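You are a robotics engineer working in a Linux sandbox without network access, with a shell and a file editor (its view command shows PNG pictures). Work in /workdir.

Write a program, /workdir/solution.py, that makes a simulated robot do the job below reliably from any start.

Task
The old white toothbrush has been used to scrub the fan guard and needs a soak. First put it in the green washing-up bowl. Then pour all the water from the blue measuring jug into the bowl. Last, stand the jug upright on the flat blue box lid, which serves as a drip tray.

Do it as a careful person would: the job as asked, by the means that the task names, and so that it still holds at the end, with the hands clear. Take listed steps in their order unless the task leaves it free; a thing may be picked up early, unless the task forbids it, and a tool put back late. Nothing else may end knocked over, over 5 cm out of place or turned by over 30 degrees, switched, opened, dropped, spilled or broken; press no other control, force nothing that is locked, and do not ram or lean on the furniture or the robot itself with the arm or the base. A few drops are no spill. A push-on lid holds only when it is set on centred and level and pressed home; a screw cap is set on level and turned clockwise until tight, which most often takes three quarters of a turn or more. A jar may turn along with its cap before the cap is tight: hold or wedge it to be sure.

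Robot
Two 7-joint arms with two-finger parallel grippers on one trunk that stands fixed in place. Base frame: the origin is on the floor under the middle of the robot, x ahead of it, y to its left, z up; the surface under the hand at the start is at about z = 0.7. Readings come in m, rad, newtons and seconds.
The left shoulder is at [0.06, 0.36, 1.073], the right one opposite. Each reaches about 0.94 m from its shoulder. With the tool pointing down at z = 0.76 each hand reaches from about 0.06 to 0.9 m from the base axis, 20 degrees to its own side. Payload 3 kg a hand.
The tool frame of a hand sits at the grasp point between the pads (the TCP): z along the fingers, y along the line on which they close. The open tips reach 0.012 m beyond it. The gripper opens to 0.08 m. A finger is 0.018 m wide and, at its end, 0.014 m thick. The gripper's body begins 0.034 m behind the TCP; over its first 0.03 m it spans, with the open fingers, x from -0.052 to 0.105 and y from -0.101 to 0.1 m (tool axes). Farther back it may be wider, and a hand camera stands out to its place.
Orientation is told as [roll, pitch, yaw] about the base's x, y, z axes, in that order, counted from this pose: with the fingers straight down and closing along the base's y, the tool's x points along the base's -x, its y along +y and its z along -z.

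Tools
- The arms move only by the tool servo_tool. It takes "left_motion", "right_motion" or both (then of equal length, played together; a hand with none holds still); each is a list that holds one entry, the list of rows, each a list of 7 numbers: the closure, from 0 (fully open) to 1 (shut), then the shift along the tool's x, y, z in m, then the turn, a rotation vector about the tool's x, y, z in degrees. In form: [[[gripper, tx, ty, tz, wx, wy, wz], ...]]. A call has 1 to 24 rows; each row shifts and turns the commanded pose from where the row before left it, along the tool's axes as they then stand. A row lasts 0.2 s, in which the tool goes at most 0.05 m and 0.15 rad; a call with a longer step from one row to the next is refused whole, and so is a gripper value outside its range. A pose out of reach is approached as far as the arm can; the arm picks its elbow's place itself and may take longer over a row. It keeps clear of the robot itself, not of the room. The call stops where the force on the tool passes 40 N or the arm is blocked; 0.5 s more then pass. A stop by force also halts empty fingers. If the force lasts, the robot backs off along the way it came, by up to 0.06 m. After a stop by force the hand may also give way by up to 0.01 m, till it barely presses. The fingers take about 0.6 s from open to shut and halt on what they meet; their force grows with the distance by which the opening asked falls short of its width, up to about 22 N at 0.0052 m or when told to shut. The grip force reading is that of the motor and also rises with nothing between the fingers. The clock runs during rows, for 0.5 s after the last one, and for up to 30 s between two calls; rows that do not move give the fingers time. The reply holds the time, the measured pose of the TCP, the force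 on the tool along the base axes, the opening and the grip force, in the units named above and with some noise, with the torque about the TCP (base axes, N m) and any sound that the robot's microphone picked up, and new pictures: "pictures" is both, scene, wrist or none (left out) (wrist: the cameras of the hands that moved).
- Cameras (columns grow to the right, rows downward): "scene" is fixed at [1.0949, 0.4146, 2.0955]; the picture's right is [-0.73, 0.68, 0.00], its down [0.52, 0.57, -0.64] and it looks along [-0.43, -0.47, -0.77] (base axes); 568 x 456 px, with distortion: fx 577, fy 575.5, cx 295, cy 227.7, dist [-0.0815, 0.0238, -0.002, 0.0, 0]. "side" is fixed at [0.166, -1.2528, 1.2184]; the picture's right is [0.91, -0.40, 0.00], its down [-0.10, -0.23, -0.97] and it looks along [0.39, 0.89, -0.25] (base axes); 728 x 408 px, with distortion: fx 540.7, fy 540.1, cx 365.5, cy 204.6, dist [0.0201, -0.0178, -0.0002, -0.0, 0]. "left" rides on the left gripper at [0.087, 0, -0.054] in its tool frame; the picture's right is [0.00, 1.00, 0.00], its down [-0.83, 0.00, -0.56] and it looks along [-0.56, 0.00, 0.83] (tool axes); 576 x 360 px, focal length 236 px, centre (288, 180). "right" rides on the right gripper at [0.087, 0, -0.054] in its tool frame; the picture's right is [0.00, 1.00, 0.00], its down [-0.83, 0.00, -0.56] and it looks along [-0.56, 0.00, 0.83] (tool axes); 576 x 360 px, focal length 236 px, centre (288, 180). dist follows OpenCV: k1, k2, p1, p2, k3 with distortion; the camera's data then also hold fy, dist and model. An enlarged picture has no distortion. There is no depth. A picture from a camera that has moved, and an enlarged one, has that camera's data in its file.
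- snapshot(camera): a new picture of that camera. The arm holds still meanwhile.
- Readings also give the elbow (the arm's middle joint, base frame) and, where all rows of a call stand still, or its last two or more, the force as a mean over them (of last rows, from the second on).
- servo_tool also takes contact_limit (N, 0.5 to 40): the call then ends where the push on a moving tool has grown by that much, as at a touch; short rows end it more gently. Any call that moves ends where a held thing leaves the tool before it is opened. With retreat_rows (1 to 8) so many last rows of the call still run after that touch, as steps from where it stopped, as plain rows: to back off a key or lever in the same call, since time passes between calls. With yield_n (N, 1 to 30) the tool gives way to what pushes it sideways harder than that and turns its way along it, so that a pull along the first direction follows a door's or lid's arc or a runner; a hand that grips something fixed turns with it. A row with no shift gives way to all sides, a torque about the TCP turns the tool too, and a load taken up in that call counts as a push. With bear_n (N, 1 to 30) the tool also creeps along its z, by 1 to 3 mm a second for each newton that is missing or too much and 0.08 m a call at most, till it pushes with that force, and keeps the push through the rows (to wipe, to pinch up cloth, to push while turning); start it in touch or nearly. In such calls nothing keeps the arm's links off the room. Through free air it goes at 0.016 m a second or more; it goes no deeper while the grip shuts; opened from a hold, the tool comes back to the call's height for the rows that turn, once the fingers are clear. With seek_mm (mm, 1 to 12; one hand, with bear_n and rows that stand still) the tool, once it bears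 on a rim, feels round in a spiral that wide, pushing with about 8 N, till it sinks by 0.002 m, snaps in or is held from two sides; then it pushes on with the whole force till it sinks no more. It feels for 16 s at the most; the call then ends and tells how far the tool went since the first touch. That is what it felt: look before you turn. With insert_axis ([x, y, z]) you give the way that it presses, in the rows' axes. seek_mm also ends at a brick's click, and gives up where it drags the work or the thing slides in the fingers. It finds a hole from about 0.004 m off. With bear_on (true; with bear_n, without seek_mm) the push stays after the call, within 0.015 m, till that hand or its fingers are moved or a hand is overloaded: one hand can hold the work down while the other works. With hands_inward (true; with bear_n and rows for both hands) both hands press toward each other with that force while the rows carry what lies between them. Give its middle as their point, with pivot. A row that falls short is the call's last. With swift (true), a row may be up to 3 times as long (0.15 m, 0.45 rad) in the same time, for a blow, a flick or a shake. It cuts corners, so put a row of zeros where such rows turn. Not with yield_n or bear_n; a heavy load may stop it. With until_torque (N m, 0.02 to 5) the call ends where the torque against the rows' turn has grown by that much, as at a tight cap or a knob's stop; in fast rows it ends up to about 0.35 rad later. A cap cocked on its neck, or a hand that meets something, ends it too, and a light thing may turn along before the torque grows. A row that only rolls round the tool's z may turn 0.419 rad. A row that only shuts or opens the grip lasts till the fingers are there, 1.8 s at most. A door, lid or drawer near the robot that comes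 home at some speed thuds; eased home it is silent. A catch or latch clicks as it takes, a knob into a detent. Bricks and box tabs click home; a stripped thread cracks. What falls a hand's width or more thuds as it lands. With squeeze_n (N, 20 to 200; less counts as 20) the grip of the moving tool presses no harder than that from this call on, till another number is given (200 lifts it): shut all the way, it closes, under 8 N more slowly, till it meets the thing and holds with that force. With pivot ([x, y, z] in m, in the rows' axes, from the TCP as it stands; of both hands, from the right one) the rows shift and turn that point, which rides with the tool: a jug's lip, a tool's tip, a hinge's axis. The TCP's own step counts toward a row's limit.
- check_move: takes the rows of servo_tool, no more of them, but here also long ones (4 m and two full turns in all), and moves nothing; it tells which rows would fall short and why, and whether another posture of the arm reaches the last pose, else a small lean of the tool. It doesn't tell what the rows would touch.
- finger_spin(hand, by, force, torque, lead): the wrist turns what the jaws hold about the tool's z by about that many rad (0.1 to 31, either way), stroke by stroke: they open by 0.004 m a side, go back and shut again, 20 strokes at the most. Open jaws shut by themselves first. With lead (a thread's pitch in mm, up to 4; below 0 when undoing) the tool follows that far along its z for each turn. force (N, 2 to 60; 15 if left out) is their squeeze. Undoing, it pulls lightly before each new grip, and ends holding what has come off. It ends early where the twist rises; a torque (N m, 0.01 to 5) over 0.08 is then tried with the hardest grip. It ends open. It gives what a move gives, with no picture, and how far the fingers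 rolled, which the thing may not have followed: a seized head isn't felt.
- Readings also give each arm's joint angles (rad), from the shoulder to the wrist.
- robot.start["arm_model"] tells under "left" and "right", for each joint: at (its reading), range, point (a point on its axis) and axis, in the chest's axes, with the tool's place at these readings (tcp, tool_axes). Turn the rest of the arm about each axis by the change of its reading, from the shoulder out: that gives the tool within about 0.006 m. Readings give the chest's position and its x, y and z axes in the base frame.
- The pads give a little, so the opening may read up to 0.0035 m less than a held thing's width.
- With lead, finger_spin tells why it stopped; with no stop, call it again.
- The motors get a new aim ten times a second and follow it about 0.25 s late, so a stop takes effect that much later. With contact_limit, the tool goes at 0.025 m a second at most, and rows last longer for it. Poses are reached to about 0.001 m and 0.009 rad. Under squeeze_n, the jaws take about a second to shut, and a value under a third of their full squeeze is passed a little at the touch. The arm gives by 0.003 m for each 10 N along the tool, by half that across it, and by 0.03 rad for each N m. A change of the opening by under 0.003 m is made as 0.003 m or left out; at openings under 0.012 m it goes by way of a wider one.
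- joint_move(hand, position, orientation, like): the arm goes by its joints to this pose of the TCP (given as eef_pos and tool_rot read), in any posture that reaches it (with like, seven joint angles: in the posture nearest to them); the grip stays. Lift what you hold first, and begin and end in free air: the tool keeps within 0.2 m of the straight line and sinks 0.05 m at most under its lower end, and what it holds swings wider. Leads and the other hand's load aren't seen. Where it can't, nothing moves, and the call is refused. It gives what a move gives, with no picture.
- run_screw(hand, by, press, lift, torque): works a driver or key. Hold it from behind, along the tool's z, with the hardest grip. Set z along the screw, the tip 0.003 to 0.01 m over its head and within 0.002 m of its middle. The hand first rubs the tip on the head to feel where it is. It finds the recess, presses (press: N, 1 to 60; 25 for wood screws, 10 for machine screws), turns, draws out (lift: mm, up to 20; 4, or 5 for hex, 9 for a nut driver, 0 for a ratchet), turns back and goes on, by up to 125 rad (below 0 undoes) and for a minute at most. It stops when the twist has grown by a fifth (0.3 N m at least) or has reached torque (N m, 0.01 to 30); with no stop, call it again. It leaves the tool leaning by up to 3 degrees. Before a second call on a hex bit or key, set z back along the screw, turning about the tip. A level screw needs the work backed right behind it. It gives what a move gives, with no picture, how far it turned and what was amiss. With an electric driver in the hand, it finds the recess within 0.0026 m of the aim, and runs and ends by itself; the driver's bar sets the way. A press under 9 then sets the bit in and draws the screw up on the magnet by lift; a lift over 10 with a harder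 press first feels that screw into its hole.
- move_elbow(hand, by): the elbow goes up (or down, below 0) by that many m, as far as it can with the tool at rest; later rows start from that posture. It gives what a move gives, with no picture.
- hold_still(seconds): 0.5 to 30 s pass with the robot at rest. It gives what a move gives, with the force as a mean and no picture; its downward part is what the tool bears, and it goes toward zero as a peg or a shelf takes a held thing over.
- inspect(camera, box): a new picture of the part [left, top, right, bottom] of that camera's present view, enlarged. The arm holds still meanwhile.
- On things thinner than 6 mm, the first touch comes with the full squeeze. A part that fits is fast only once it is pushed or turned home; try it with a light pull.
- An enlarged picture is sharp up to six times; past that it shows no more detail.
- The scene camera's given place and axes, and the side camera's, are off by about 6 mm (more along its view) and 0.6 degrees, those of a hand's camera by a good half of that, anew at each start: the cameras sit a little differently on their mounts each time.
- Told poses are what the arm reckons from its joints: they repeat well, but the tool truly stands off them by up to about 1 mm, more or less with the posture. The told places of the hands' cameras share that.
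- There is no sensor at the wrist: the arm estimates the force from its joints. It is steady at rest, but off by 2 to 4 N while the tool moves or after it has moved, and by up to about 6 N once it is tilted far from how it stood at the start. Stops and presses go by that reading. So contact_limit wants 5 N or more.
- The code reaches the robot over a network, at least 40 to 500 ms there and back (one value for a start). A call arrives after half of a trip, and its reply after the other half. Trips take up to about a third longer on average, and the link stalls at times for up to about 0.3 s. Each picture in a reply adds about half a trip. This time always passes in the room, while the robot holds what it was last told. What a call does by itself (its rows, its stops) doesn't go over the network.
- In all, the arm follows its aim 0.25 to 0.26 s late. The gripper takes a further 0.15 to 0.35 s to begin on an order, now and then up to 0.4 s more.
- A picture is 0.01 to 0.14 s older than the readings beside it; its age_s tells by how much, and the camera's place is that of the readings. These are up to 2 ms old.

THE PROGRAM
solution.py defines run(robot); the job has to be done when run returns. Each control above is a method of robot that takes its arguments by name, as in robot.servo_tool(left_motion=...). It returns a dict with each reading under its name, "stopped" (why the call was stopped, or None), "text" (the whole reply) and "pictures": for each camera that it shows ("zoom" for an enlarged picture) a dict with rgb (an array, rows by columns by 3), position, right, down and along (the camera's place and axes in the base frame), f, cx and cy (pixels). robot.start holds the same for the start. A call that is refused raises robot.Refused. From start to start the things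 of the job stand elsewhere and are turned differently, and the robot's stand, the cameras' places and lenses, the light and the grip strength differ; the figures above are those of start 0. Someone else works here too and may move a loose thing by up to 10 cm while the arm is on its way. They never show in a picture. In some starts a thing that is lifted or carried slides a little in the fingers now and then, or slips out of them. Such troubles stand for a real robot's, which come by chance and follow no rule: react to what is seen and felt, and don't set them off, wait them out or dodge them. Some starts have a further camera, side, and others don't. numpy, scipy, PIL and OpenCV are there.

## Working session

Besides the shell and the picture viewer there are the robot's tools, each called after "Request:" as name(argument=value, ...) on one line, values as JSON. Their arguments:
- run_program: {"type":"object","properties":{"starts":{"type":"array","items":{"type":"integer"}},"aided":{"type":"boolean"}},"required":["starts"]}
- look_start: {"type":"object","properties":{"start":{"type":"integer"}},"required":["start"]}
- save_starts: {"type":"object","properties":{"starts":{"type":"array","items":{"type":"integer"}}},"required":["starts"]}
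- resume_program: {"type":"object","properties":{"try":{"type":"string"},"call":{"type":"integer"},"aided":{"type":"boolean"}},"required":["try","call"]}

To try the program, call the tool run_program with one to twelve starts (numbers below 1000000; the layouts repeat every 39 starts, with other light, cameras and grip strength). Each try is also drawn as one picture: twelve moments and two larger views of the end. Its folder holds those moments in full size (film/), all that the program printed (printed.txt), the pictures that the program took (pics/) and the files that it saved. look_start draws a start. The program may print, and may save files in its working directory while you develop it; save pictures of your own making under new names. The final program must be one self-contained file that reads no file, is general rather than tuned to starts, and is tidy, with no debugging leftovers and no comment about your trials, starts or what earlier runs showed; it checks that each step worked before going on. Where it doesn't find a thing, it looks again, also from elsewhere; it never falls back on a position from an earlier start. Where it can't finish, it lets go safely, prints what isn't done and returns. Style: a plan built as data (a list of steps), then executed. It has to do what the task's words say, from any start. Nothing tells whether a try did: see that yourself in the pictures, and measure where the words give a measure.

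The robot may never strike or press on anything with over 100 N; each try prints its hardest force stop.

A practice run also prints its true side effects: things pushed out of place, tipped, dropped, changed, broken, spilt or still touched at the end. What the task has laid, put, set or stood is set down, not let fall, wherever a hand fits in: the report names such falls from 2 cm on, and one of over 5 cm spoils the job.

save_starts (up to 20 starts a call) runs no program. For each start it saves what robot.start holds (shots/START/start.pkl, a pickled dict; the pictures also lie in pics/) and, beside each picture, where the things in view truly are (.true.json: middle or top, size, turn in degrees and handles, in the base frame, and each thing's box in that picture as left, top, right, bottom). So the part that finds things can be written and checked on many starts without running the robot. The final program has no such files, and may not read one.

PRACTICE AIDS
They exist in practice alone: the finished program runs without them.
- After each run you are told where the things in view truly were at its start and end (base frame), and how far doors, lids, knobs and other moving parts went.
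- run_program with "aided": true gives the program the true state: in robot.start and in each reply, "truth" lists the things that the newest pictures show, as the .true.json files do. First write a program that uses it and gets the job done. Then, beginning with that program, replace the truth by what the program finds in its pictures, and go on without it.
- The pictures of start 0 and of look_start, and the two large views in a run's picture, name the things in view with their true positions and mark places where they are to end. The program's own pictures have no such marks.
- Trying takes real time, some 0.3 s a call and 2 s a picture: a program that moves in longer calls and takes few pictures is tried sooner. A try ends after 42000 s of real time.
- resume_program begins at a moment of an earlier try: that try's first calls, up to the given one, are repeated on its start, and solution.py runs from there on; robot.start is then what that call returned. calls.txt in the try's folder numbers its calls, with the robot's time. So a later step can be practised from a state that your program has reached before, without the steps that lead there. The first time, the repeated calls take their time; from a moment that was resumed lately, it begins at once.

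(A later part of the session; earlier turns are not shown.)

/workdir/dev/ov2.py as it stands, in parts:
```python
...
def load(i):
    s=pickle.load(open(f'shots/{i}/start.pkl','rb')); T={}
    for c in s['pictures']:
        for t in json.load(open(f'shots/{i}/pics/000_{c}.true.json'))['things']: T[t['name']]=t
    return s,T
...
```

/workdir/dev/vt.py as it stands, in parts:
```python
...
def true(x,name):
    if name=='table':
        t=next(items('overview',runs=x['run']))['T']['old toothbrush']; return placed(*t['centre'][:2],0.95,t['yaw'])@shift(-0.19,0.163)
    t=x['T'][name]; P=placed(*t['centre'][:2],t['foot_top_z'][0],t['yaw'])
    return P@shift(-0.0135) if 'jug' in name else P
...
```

View /workdir/dev/m1.png

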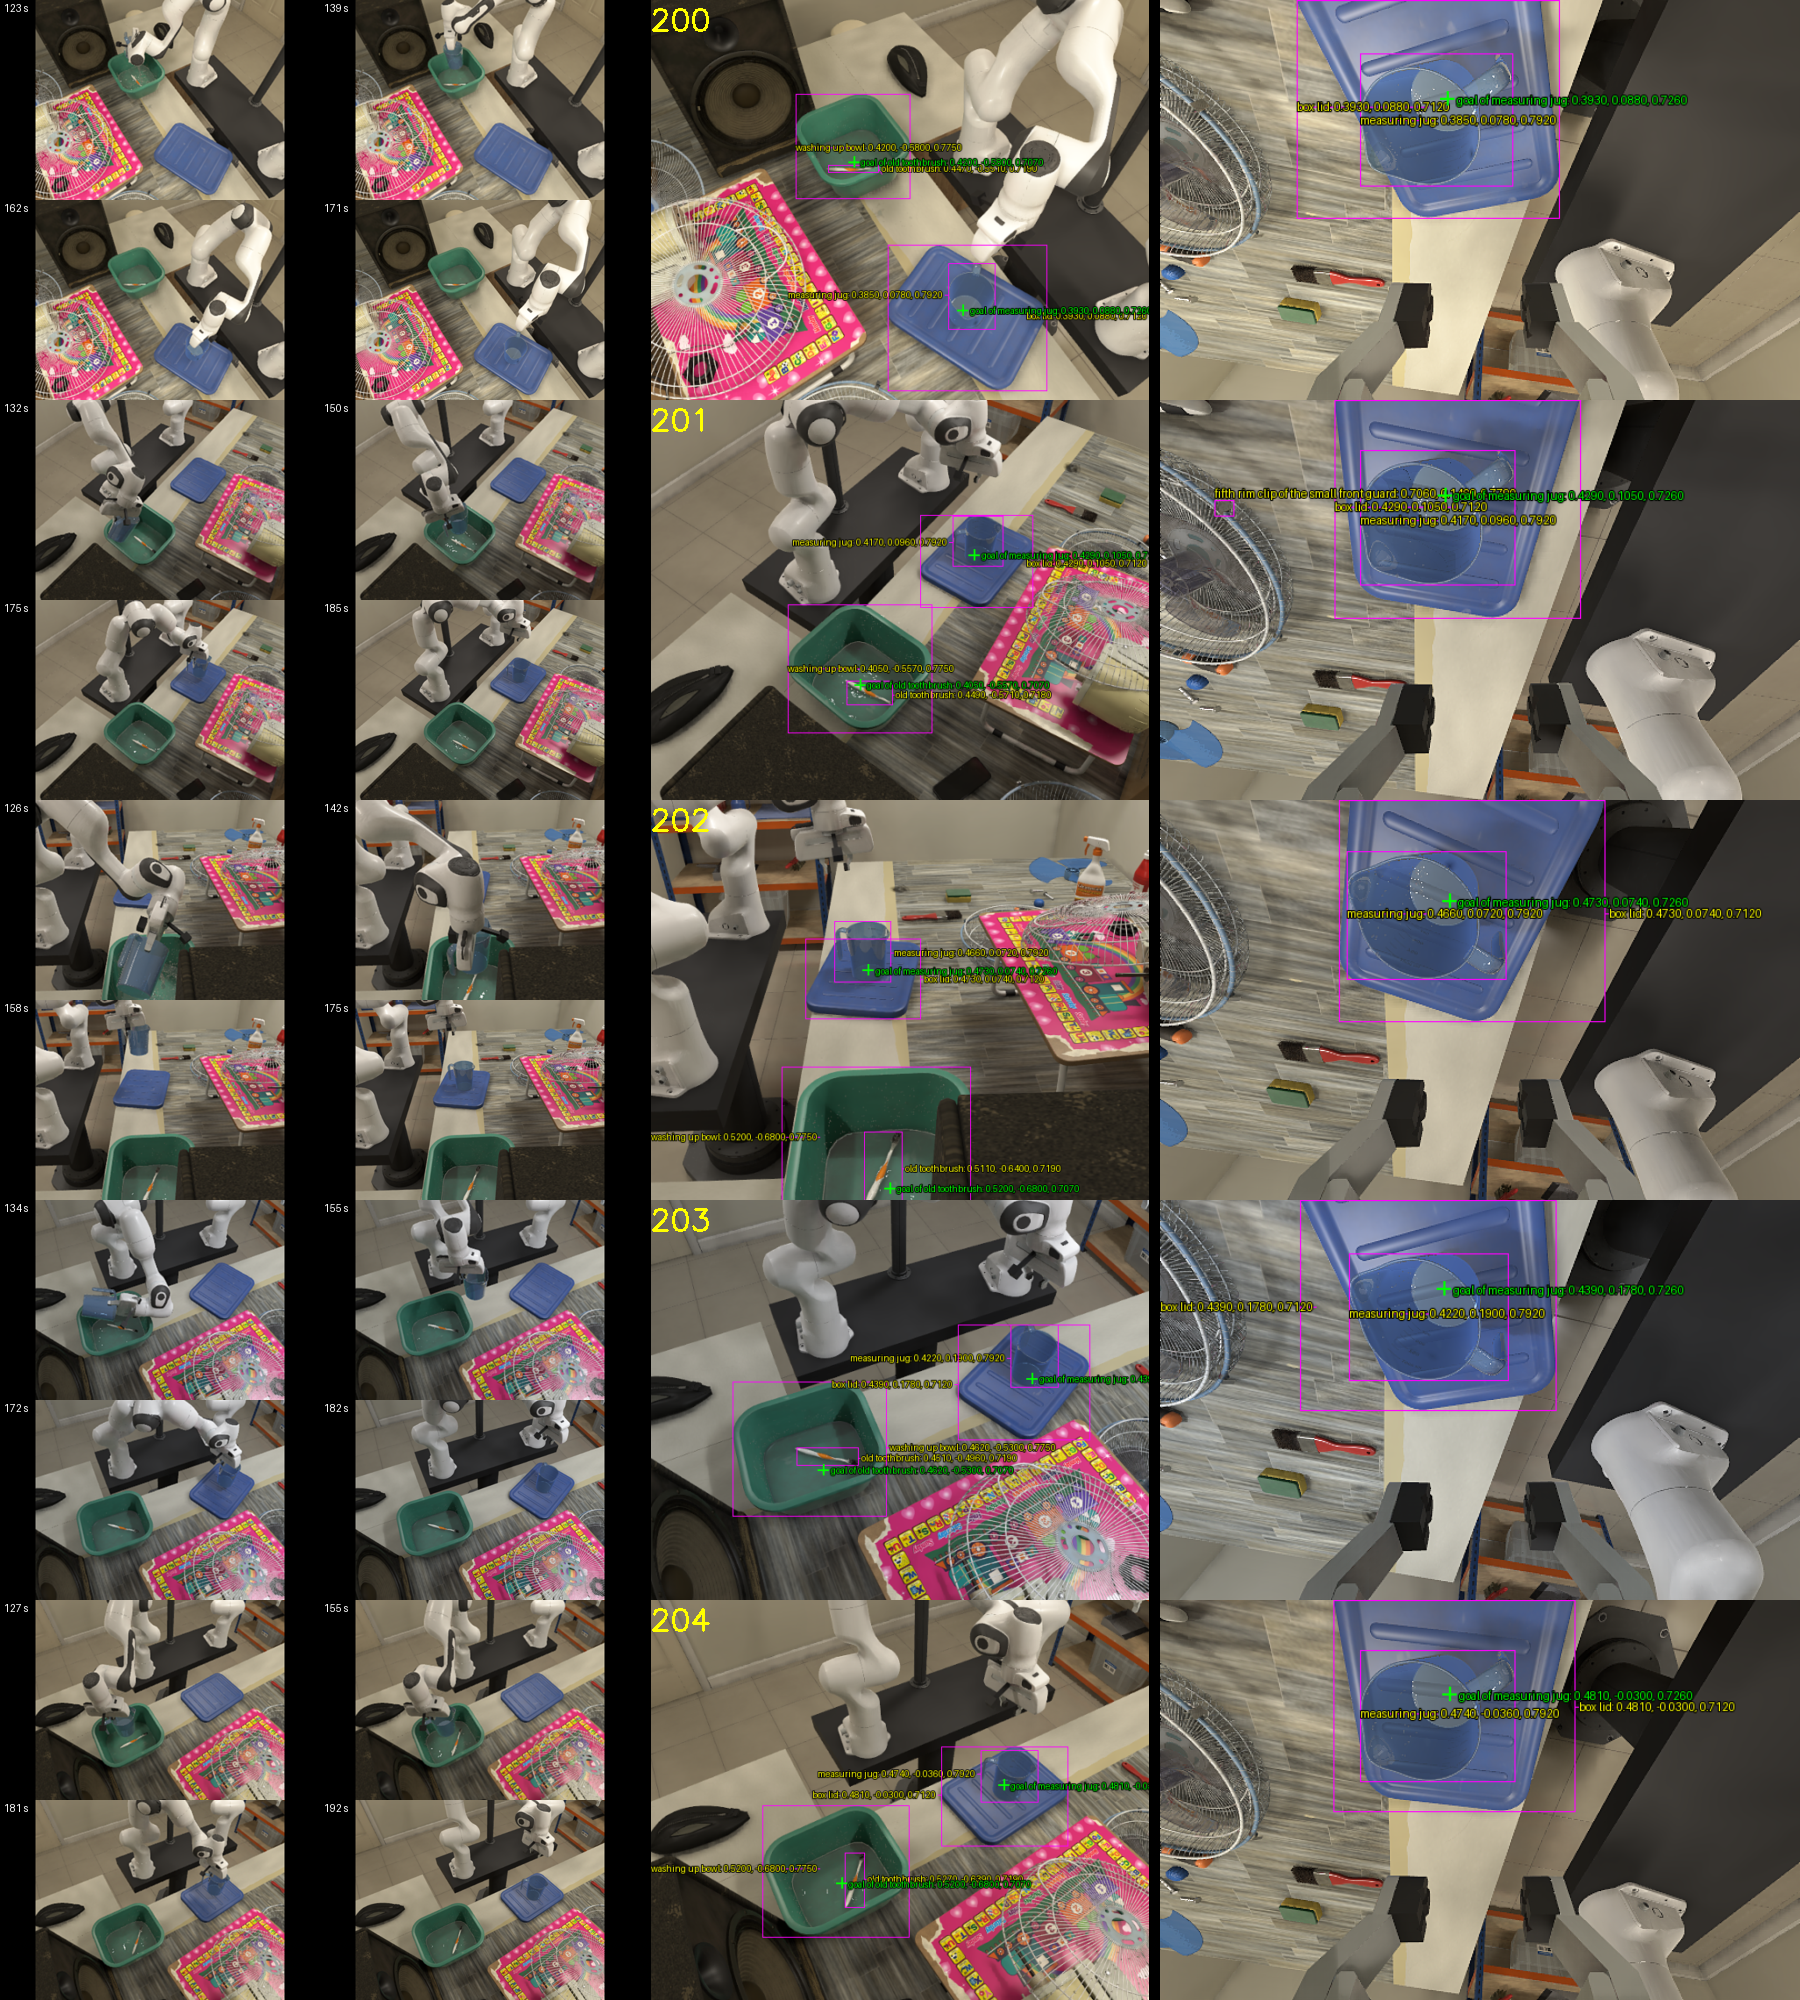

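View /workdir/dev/m2.png

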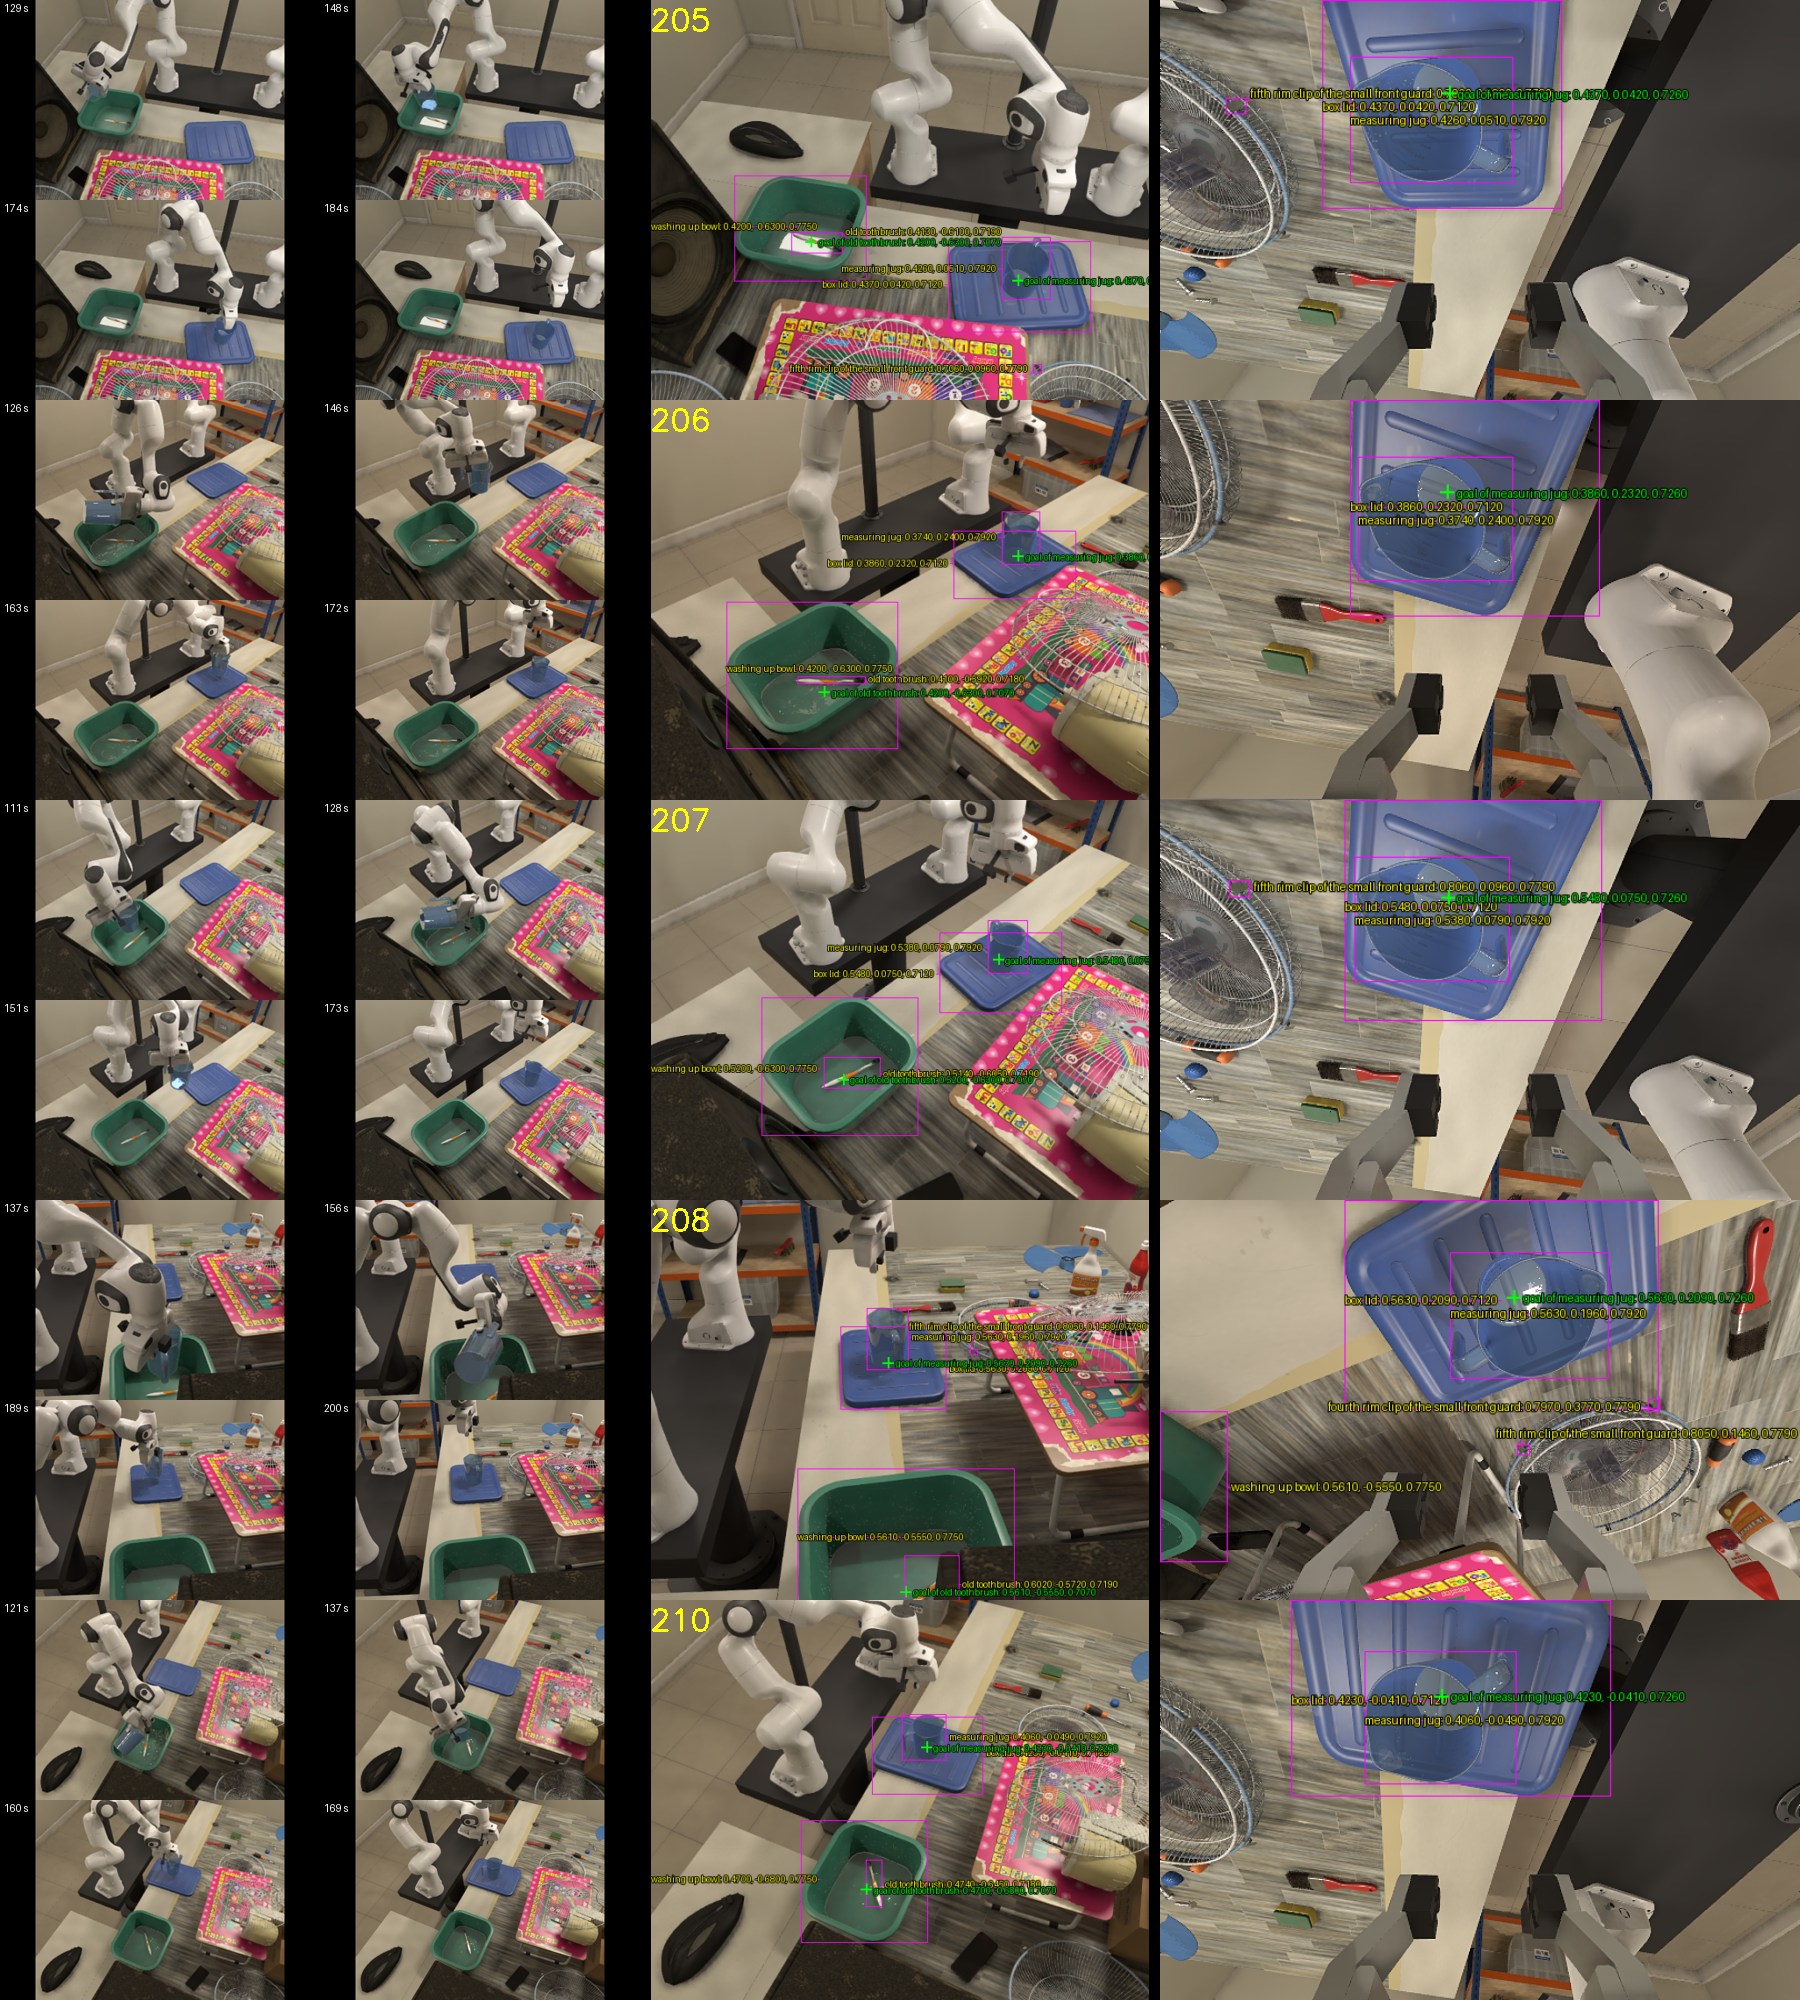

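```bash
cd /workdir && sed -n 36,66p runs/042_start208/calls.txt; python - <<'EOF'
import cv2,glob,numpy as np,json
ims=[]
for s in (208,209,203):
    fs=sorted(glob.glob(f'runs/042_start{s}/pics/*_right.png'))
    a=cv2.imread(fs[-1]); b=cv2.imread(fs[-4] if s!=209 else fs[-4])
    ims.append(np.hstack([cv2.resize(b[0:260,140:440],None,fx=2,fy=2),cv2.resize(a[0:260,140:440],None,fx=2,fy=2)]))
cv2.imwrite('dev/m1.png',np.vstack(ims))
f=glob.glob('shots/*/pics/000_scene.true.json')[0]
print([t for t in (json.load(open(f)) if isinstance(json.load(open(f)),list) else json.load(open(f)).values()) if 'jug' in str(t)])
EOF
```

```text
36 105.2 s servo_tool
37 107.2 s servo_tool
38 112.0 s servo_tool
39 116.8 s servo_tool
40 118.3 s hold_still
41 120.2 s servo_tool
42 122.8 s servo_tool
43 128.4 s servo_tool
44 129.0 s snapshot
45 132.0 s servo_tool
46 134.8 s servo_tool
47 136.8 s hold_still
48 141.4 s servo_tool
49 146.2 s servo_tool
50 150.8 s servo_tool
51 153.3 s hold_still
52 155.8 s hold_still
53 161.2 s servo_tool
54 164.0 s servo_tool
55 166.0 s hold_still
56 168.4 s servo_tool
57 174.2 s servo_tool
58 180.0 s servo_tool
59 180.5 s snapshot
60 189.3 s servo_tool
61 193.8 s servo_tool
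62 195.8 s servo_tool
63 199.4 s servo_tool
64 200.0 s snapshot
[[{'name': 'old toothbrush', 'centre': [0.748, -0.441, 0.963], 'size': [0.19, 0.012, 0.027], 'yaw': -85.0, 'tilt': 0, 'foot_top_z': [0.95, 0.977], 'box': [291, 299, 360, 355]}, {'name': 'washing up bowl', 'centre': [0.408, -0.597, 0.775], 'size': [0.36, 0.32, 0.15], 'yaw': 5.0, 'tilt': 0, 'foot_top_z': [0.7, 0.85], 'box': [115, 218, 274, 366]}, {'name': 'measuring jug', 'centre': [0.575, -0.316, 0.772], 'size': [0.173, 0.12, 0.145], 'yaw': -94.0, 'tilt': 0, 'foot_top_z': [0.7, 0.845], 'handles': [[0.569, -0.396, 0.78]], 'box': [292, 254, 354, 317]}, {'name': 'box lid', 'centre': [0.348, 0.168, 0.712], 'size': [0.4, 0.29, 0.024], 'yaw': -90.0, 'tilt': 0, 'foot_top_z': [0.7, 0.723], 'box': [331, 134, 474, 235]}]]
```

View /workdir/dev/m1.png

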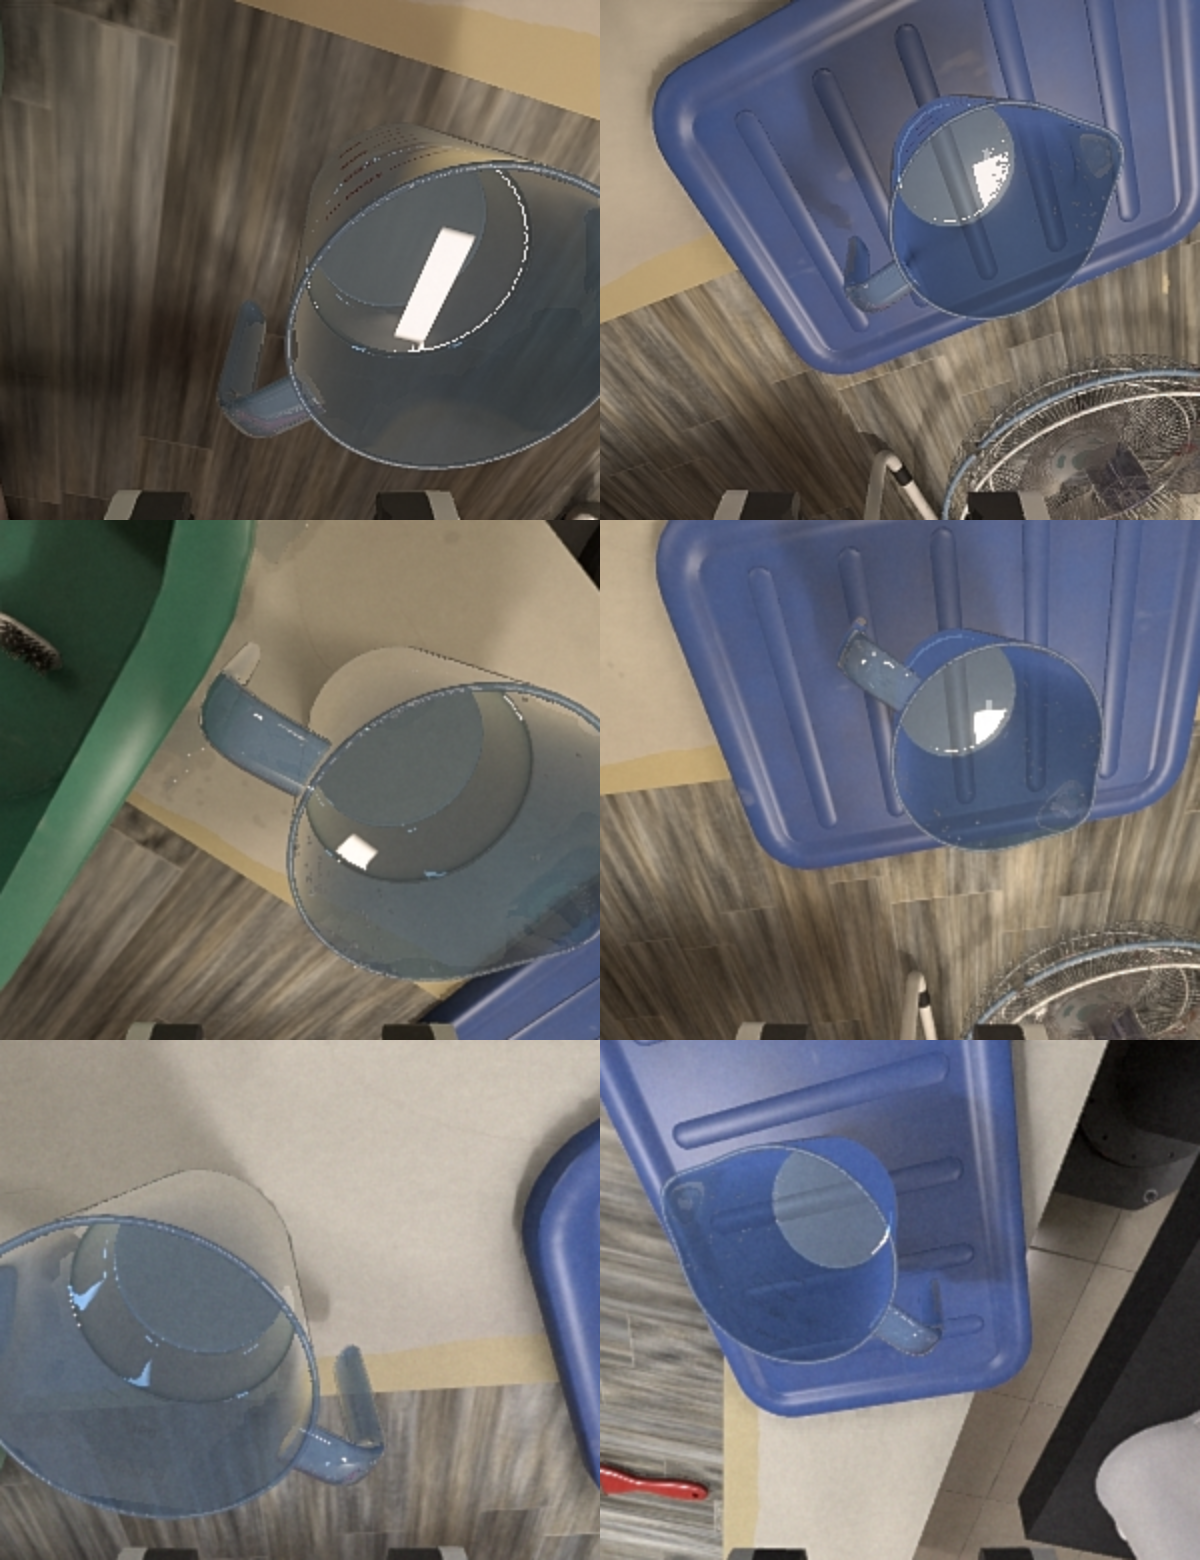

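```bash
cd /workdir && for s in 200 205 211; do cmp solution.py runs/042_start$s/solution.py && echo "same as try $s"; done; grep -nE "open\(|pickle|truth|imread|imwrite|np\.load|sleep" solution.py || echo "no file access, no truth"; grep -n "^import\|^from" solution.py; grep -c Setback runs/042_*/printed.txt
```

```text
same as try 200
same as try 205
same as try 211
no file access, no truth
7:from dataclasses import dataclass
8:from itertools import product
9:from typing import Callable, Optional
11:import cv2
12:import numpy as np
13:from scipy.spatial.transform import Rotation
runs/042_start200/printed.txt:0
runs/042_start201/printed.txt:0
runs/042_start202/printed.txt:0
runs/042_start203/printed.txt:0
runs/042_start204/printed.txt:0
runs/042_start205/printed.txt:0
runs/042_start206/printed.txt:0
runs/042_start207/printed.txt:0
runs/042_start208/printed.txt:0
runs/042_start209/printed.txt:1
runs/042_start210/printed.txt:0
runs/042_start211/printed.txt:1
```

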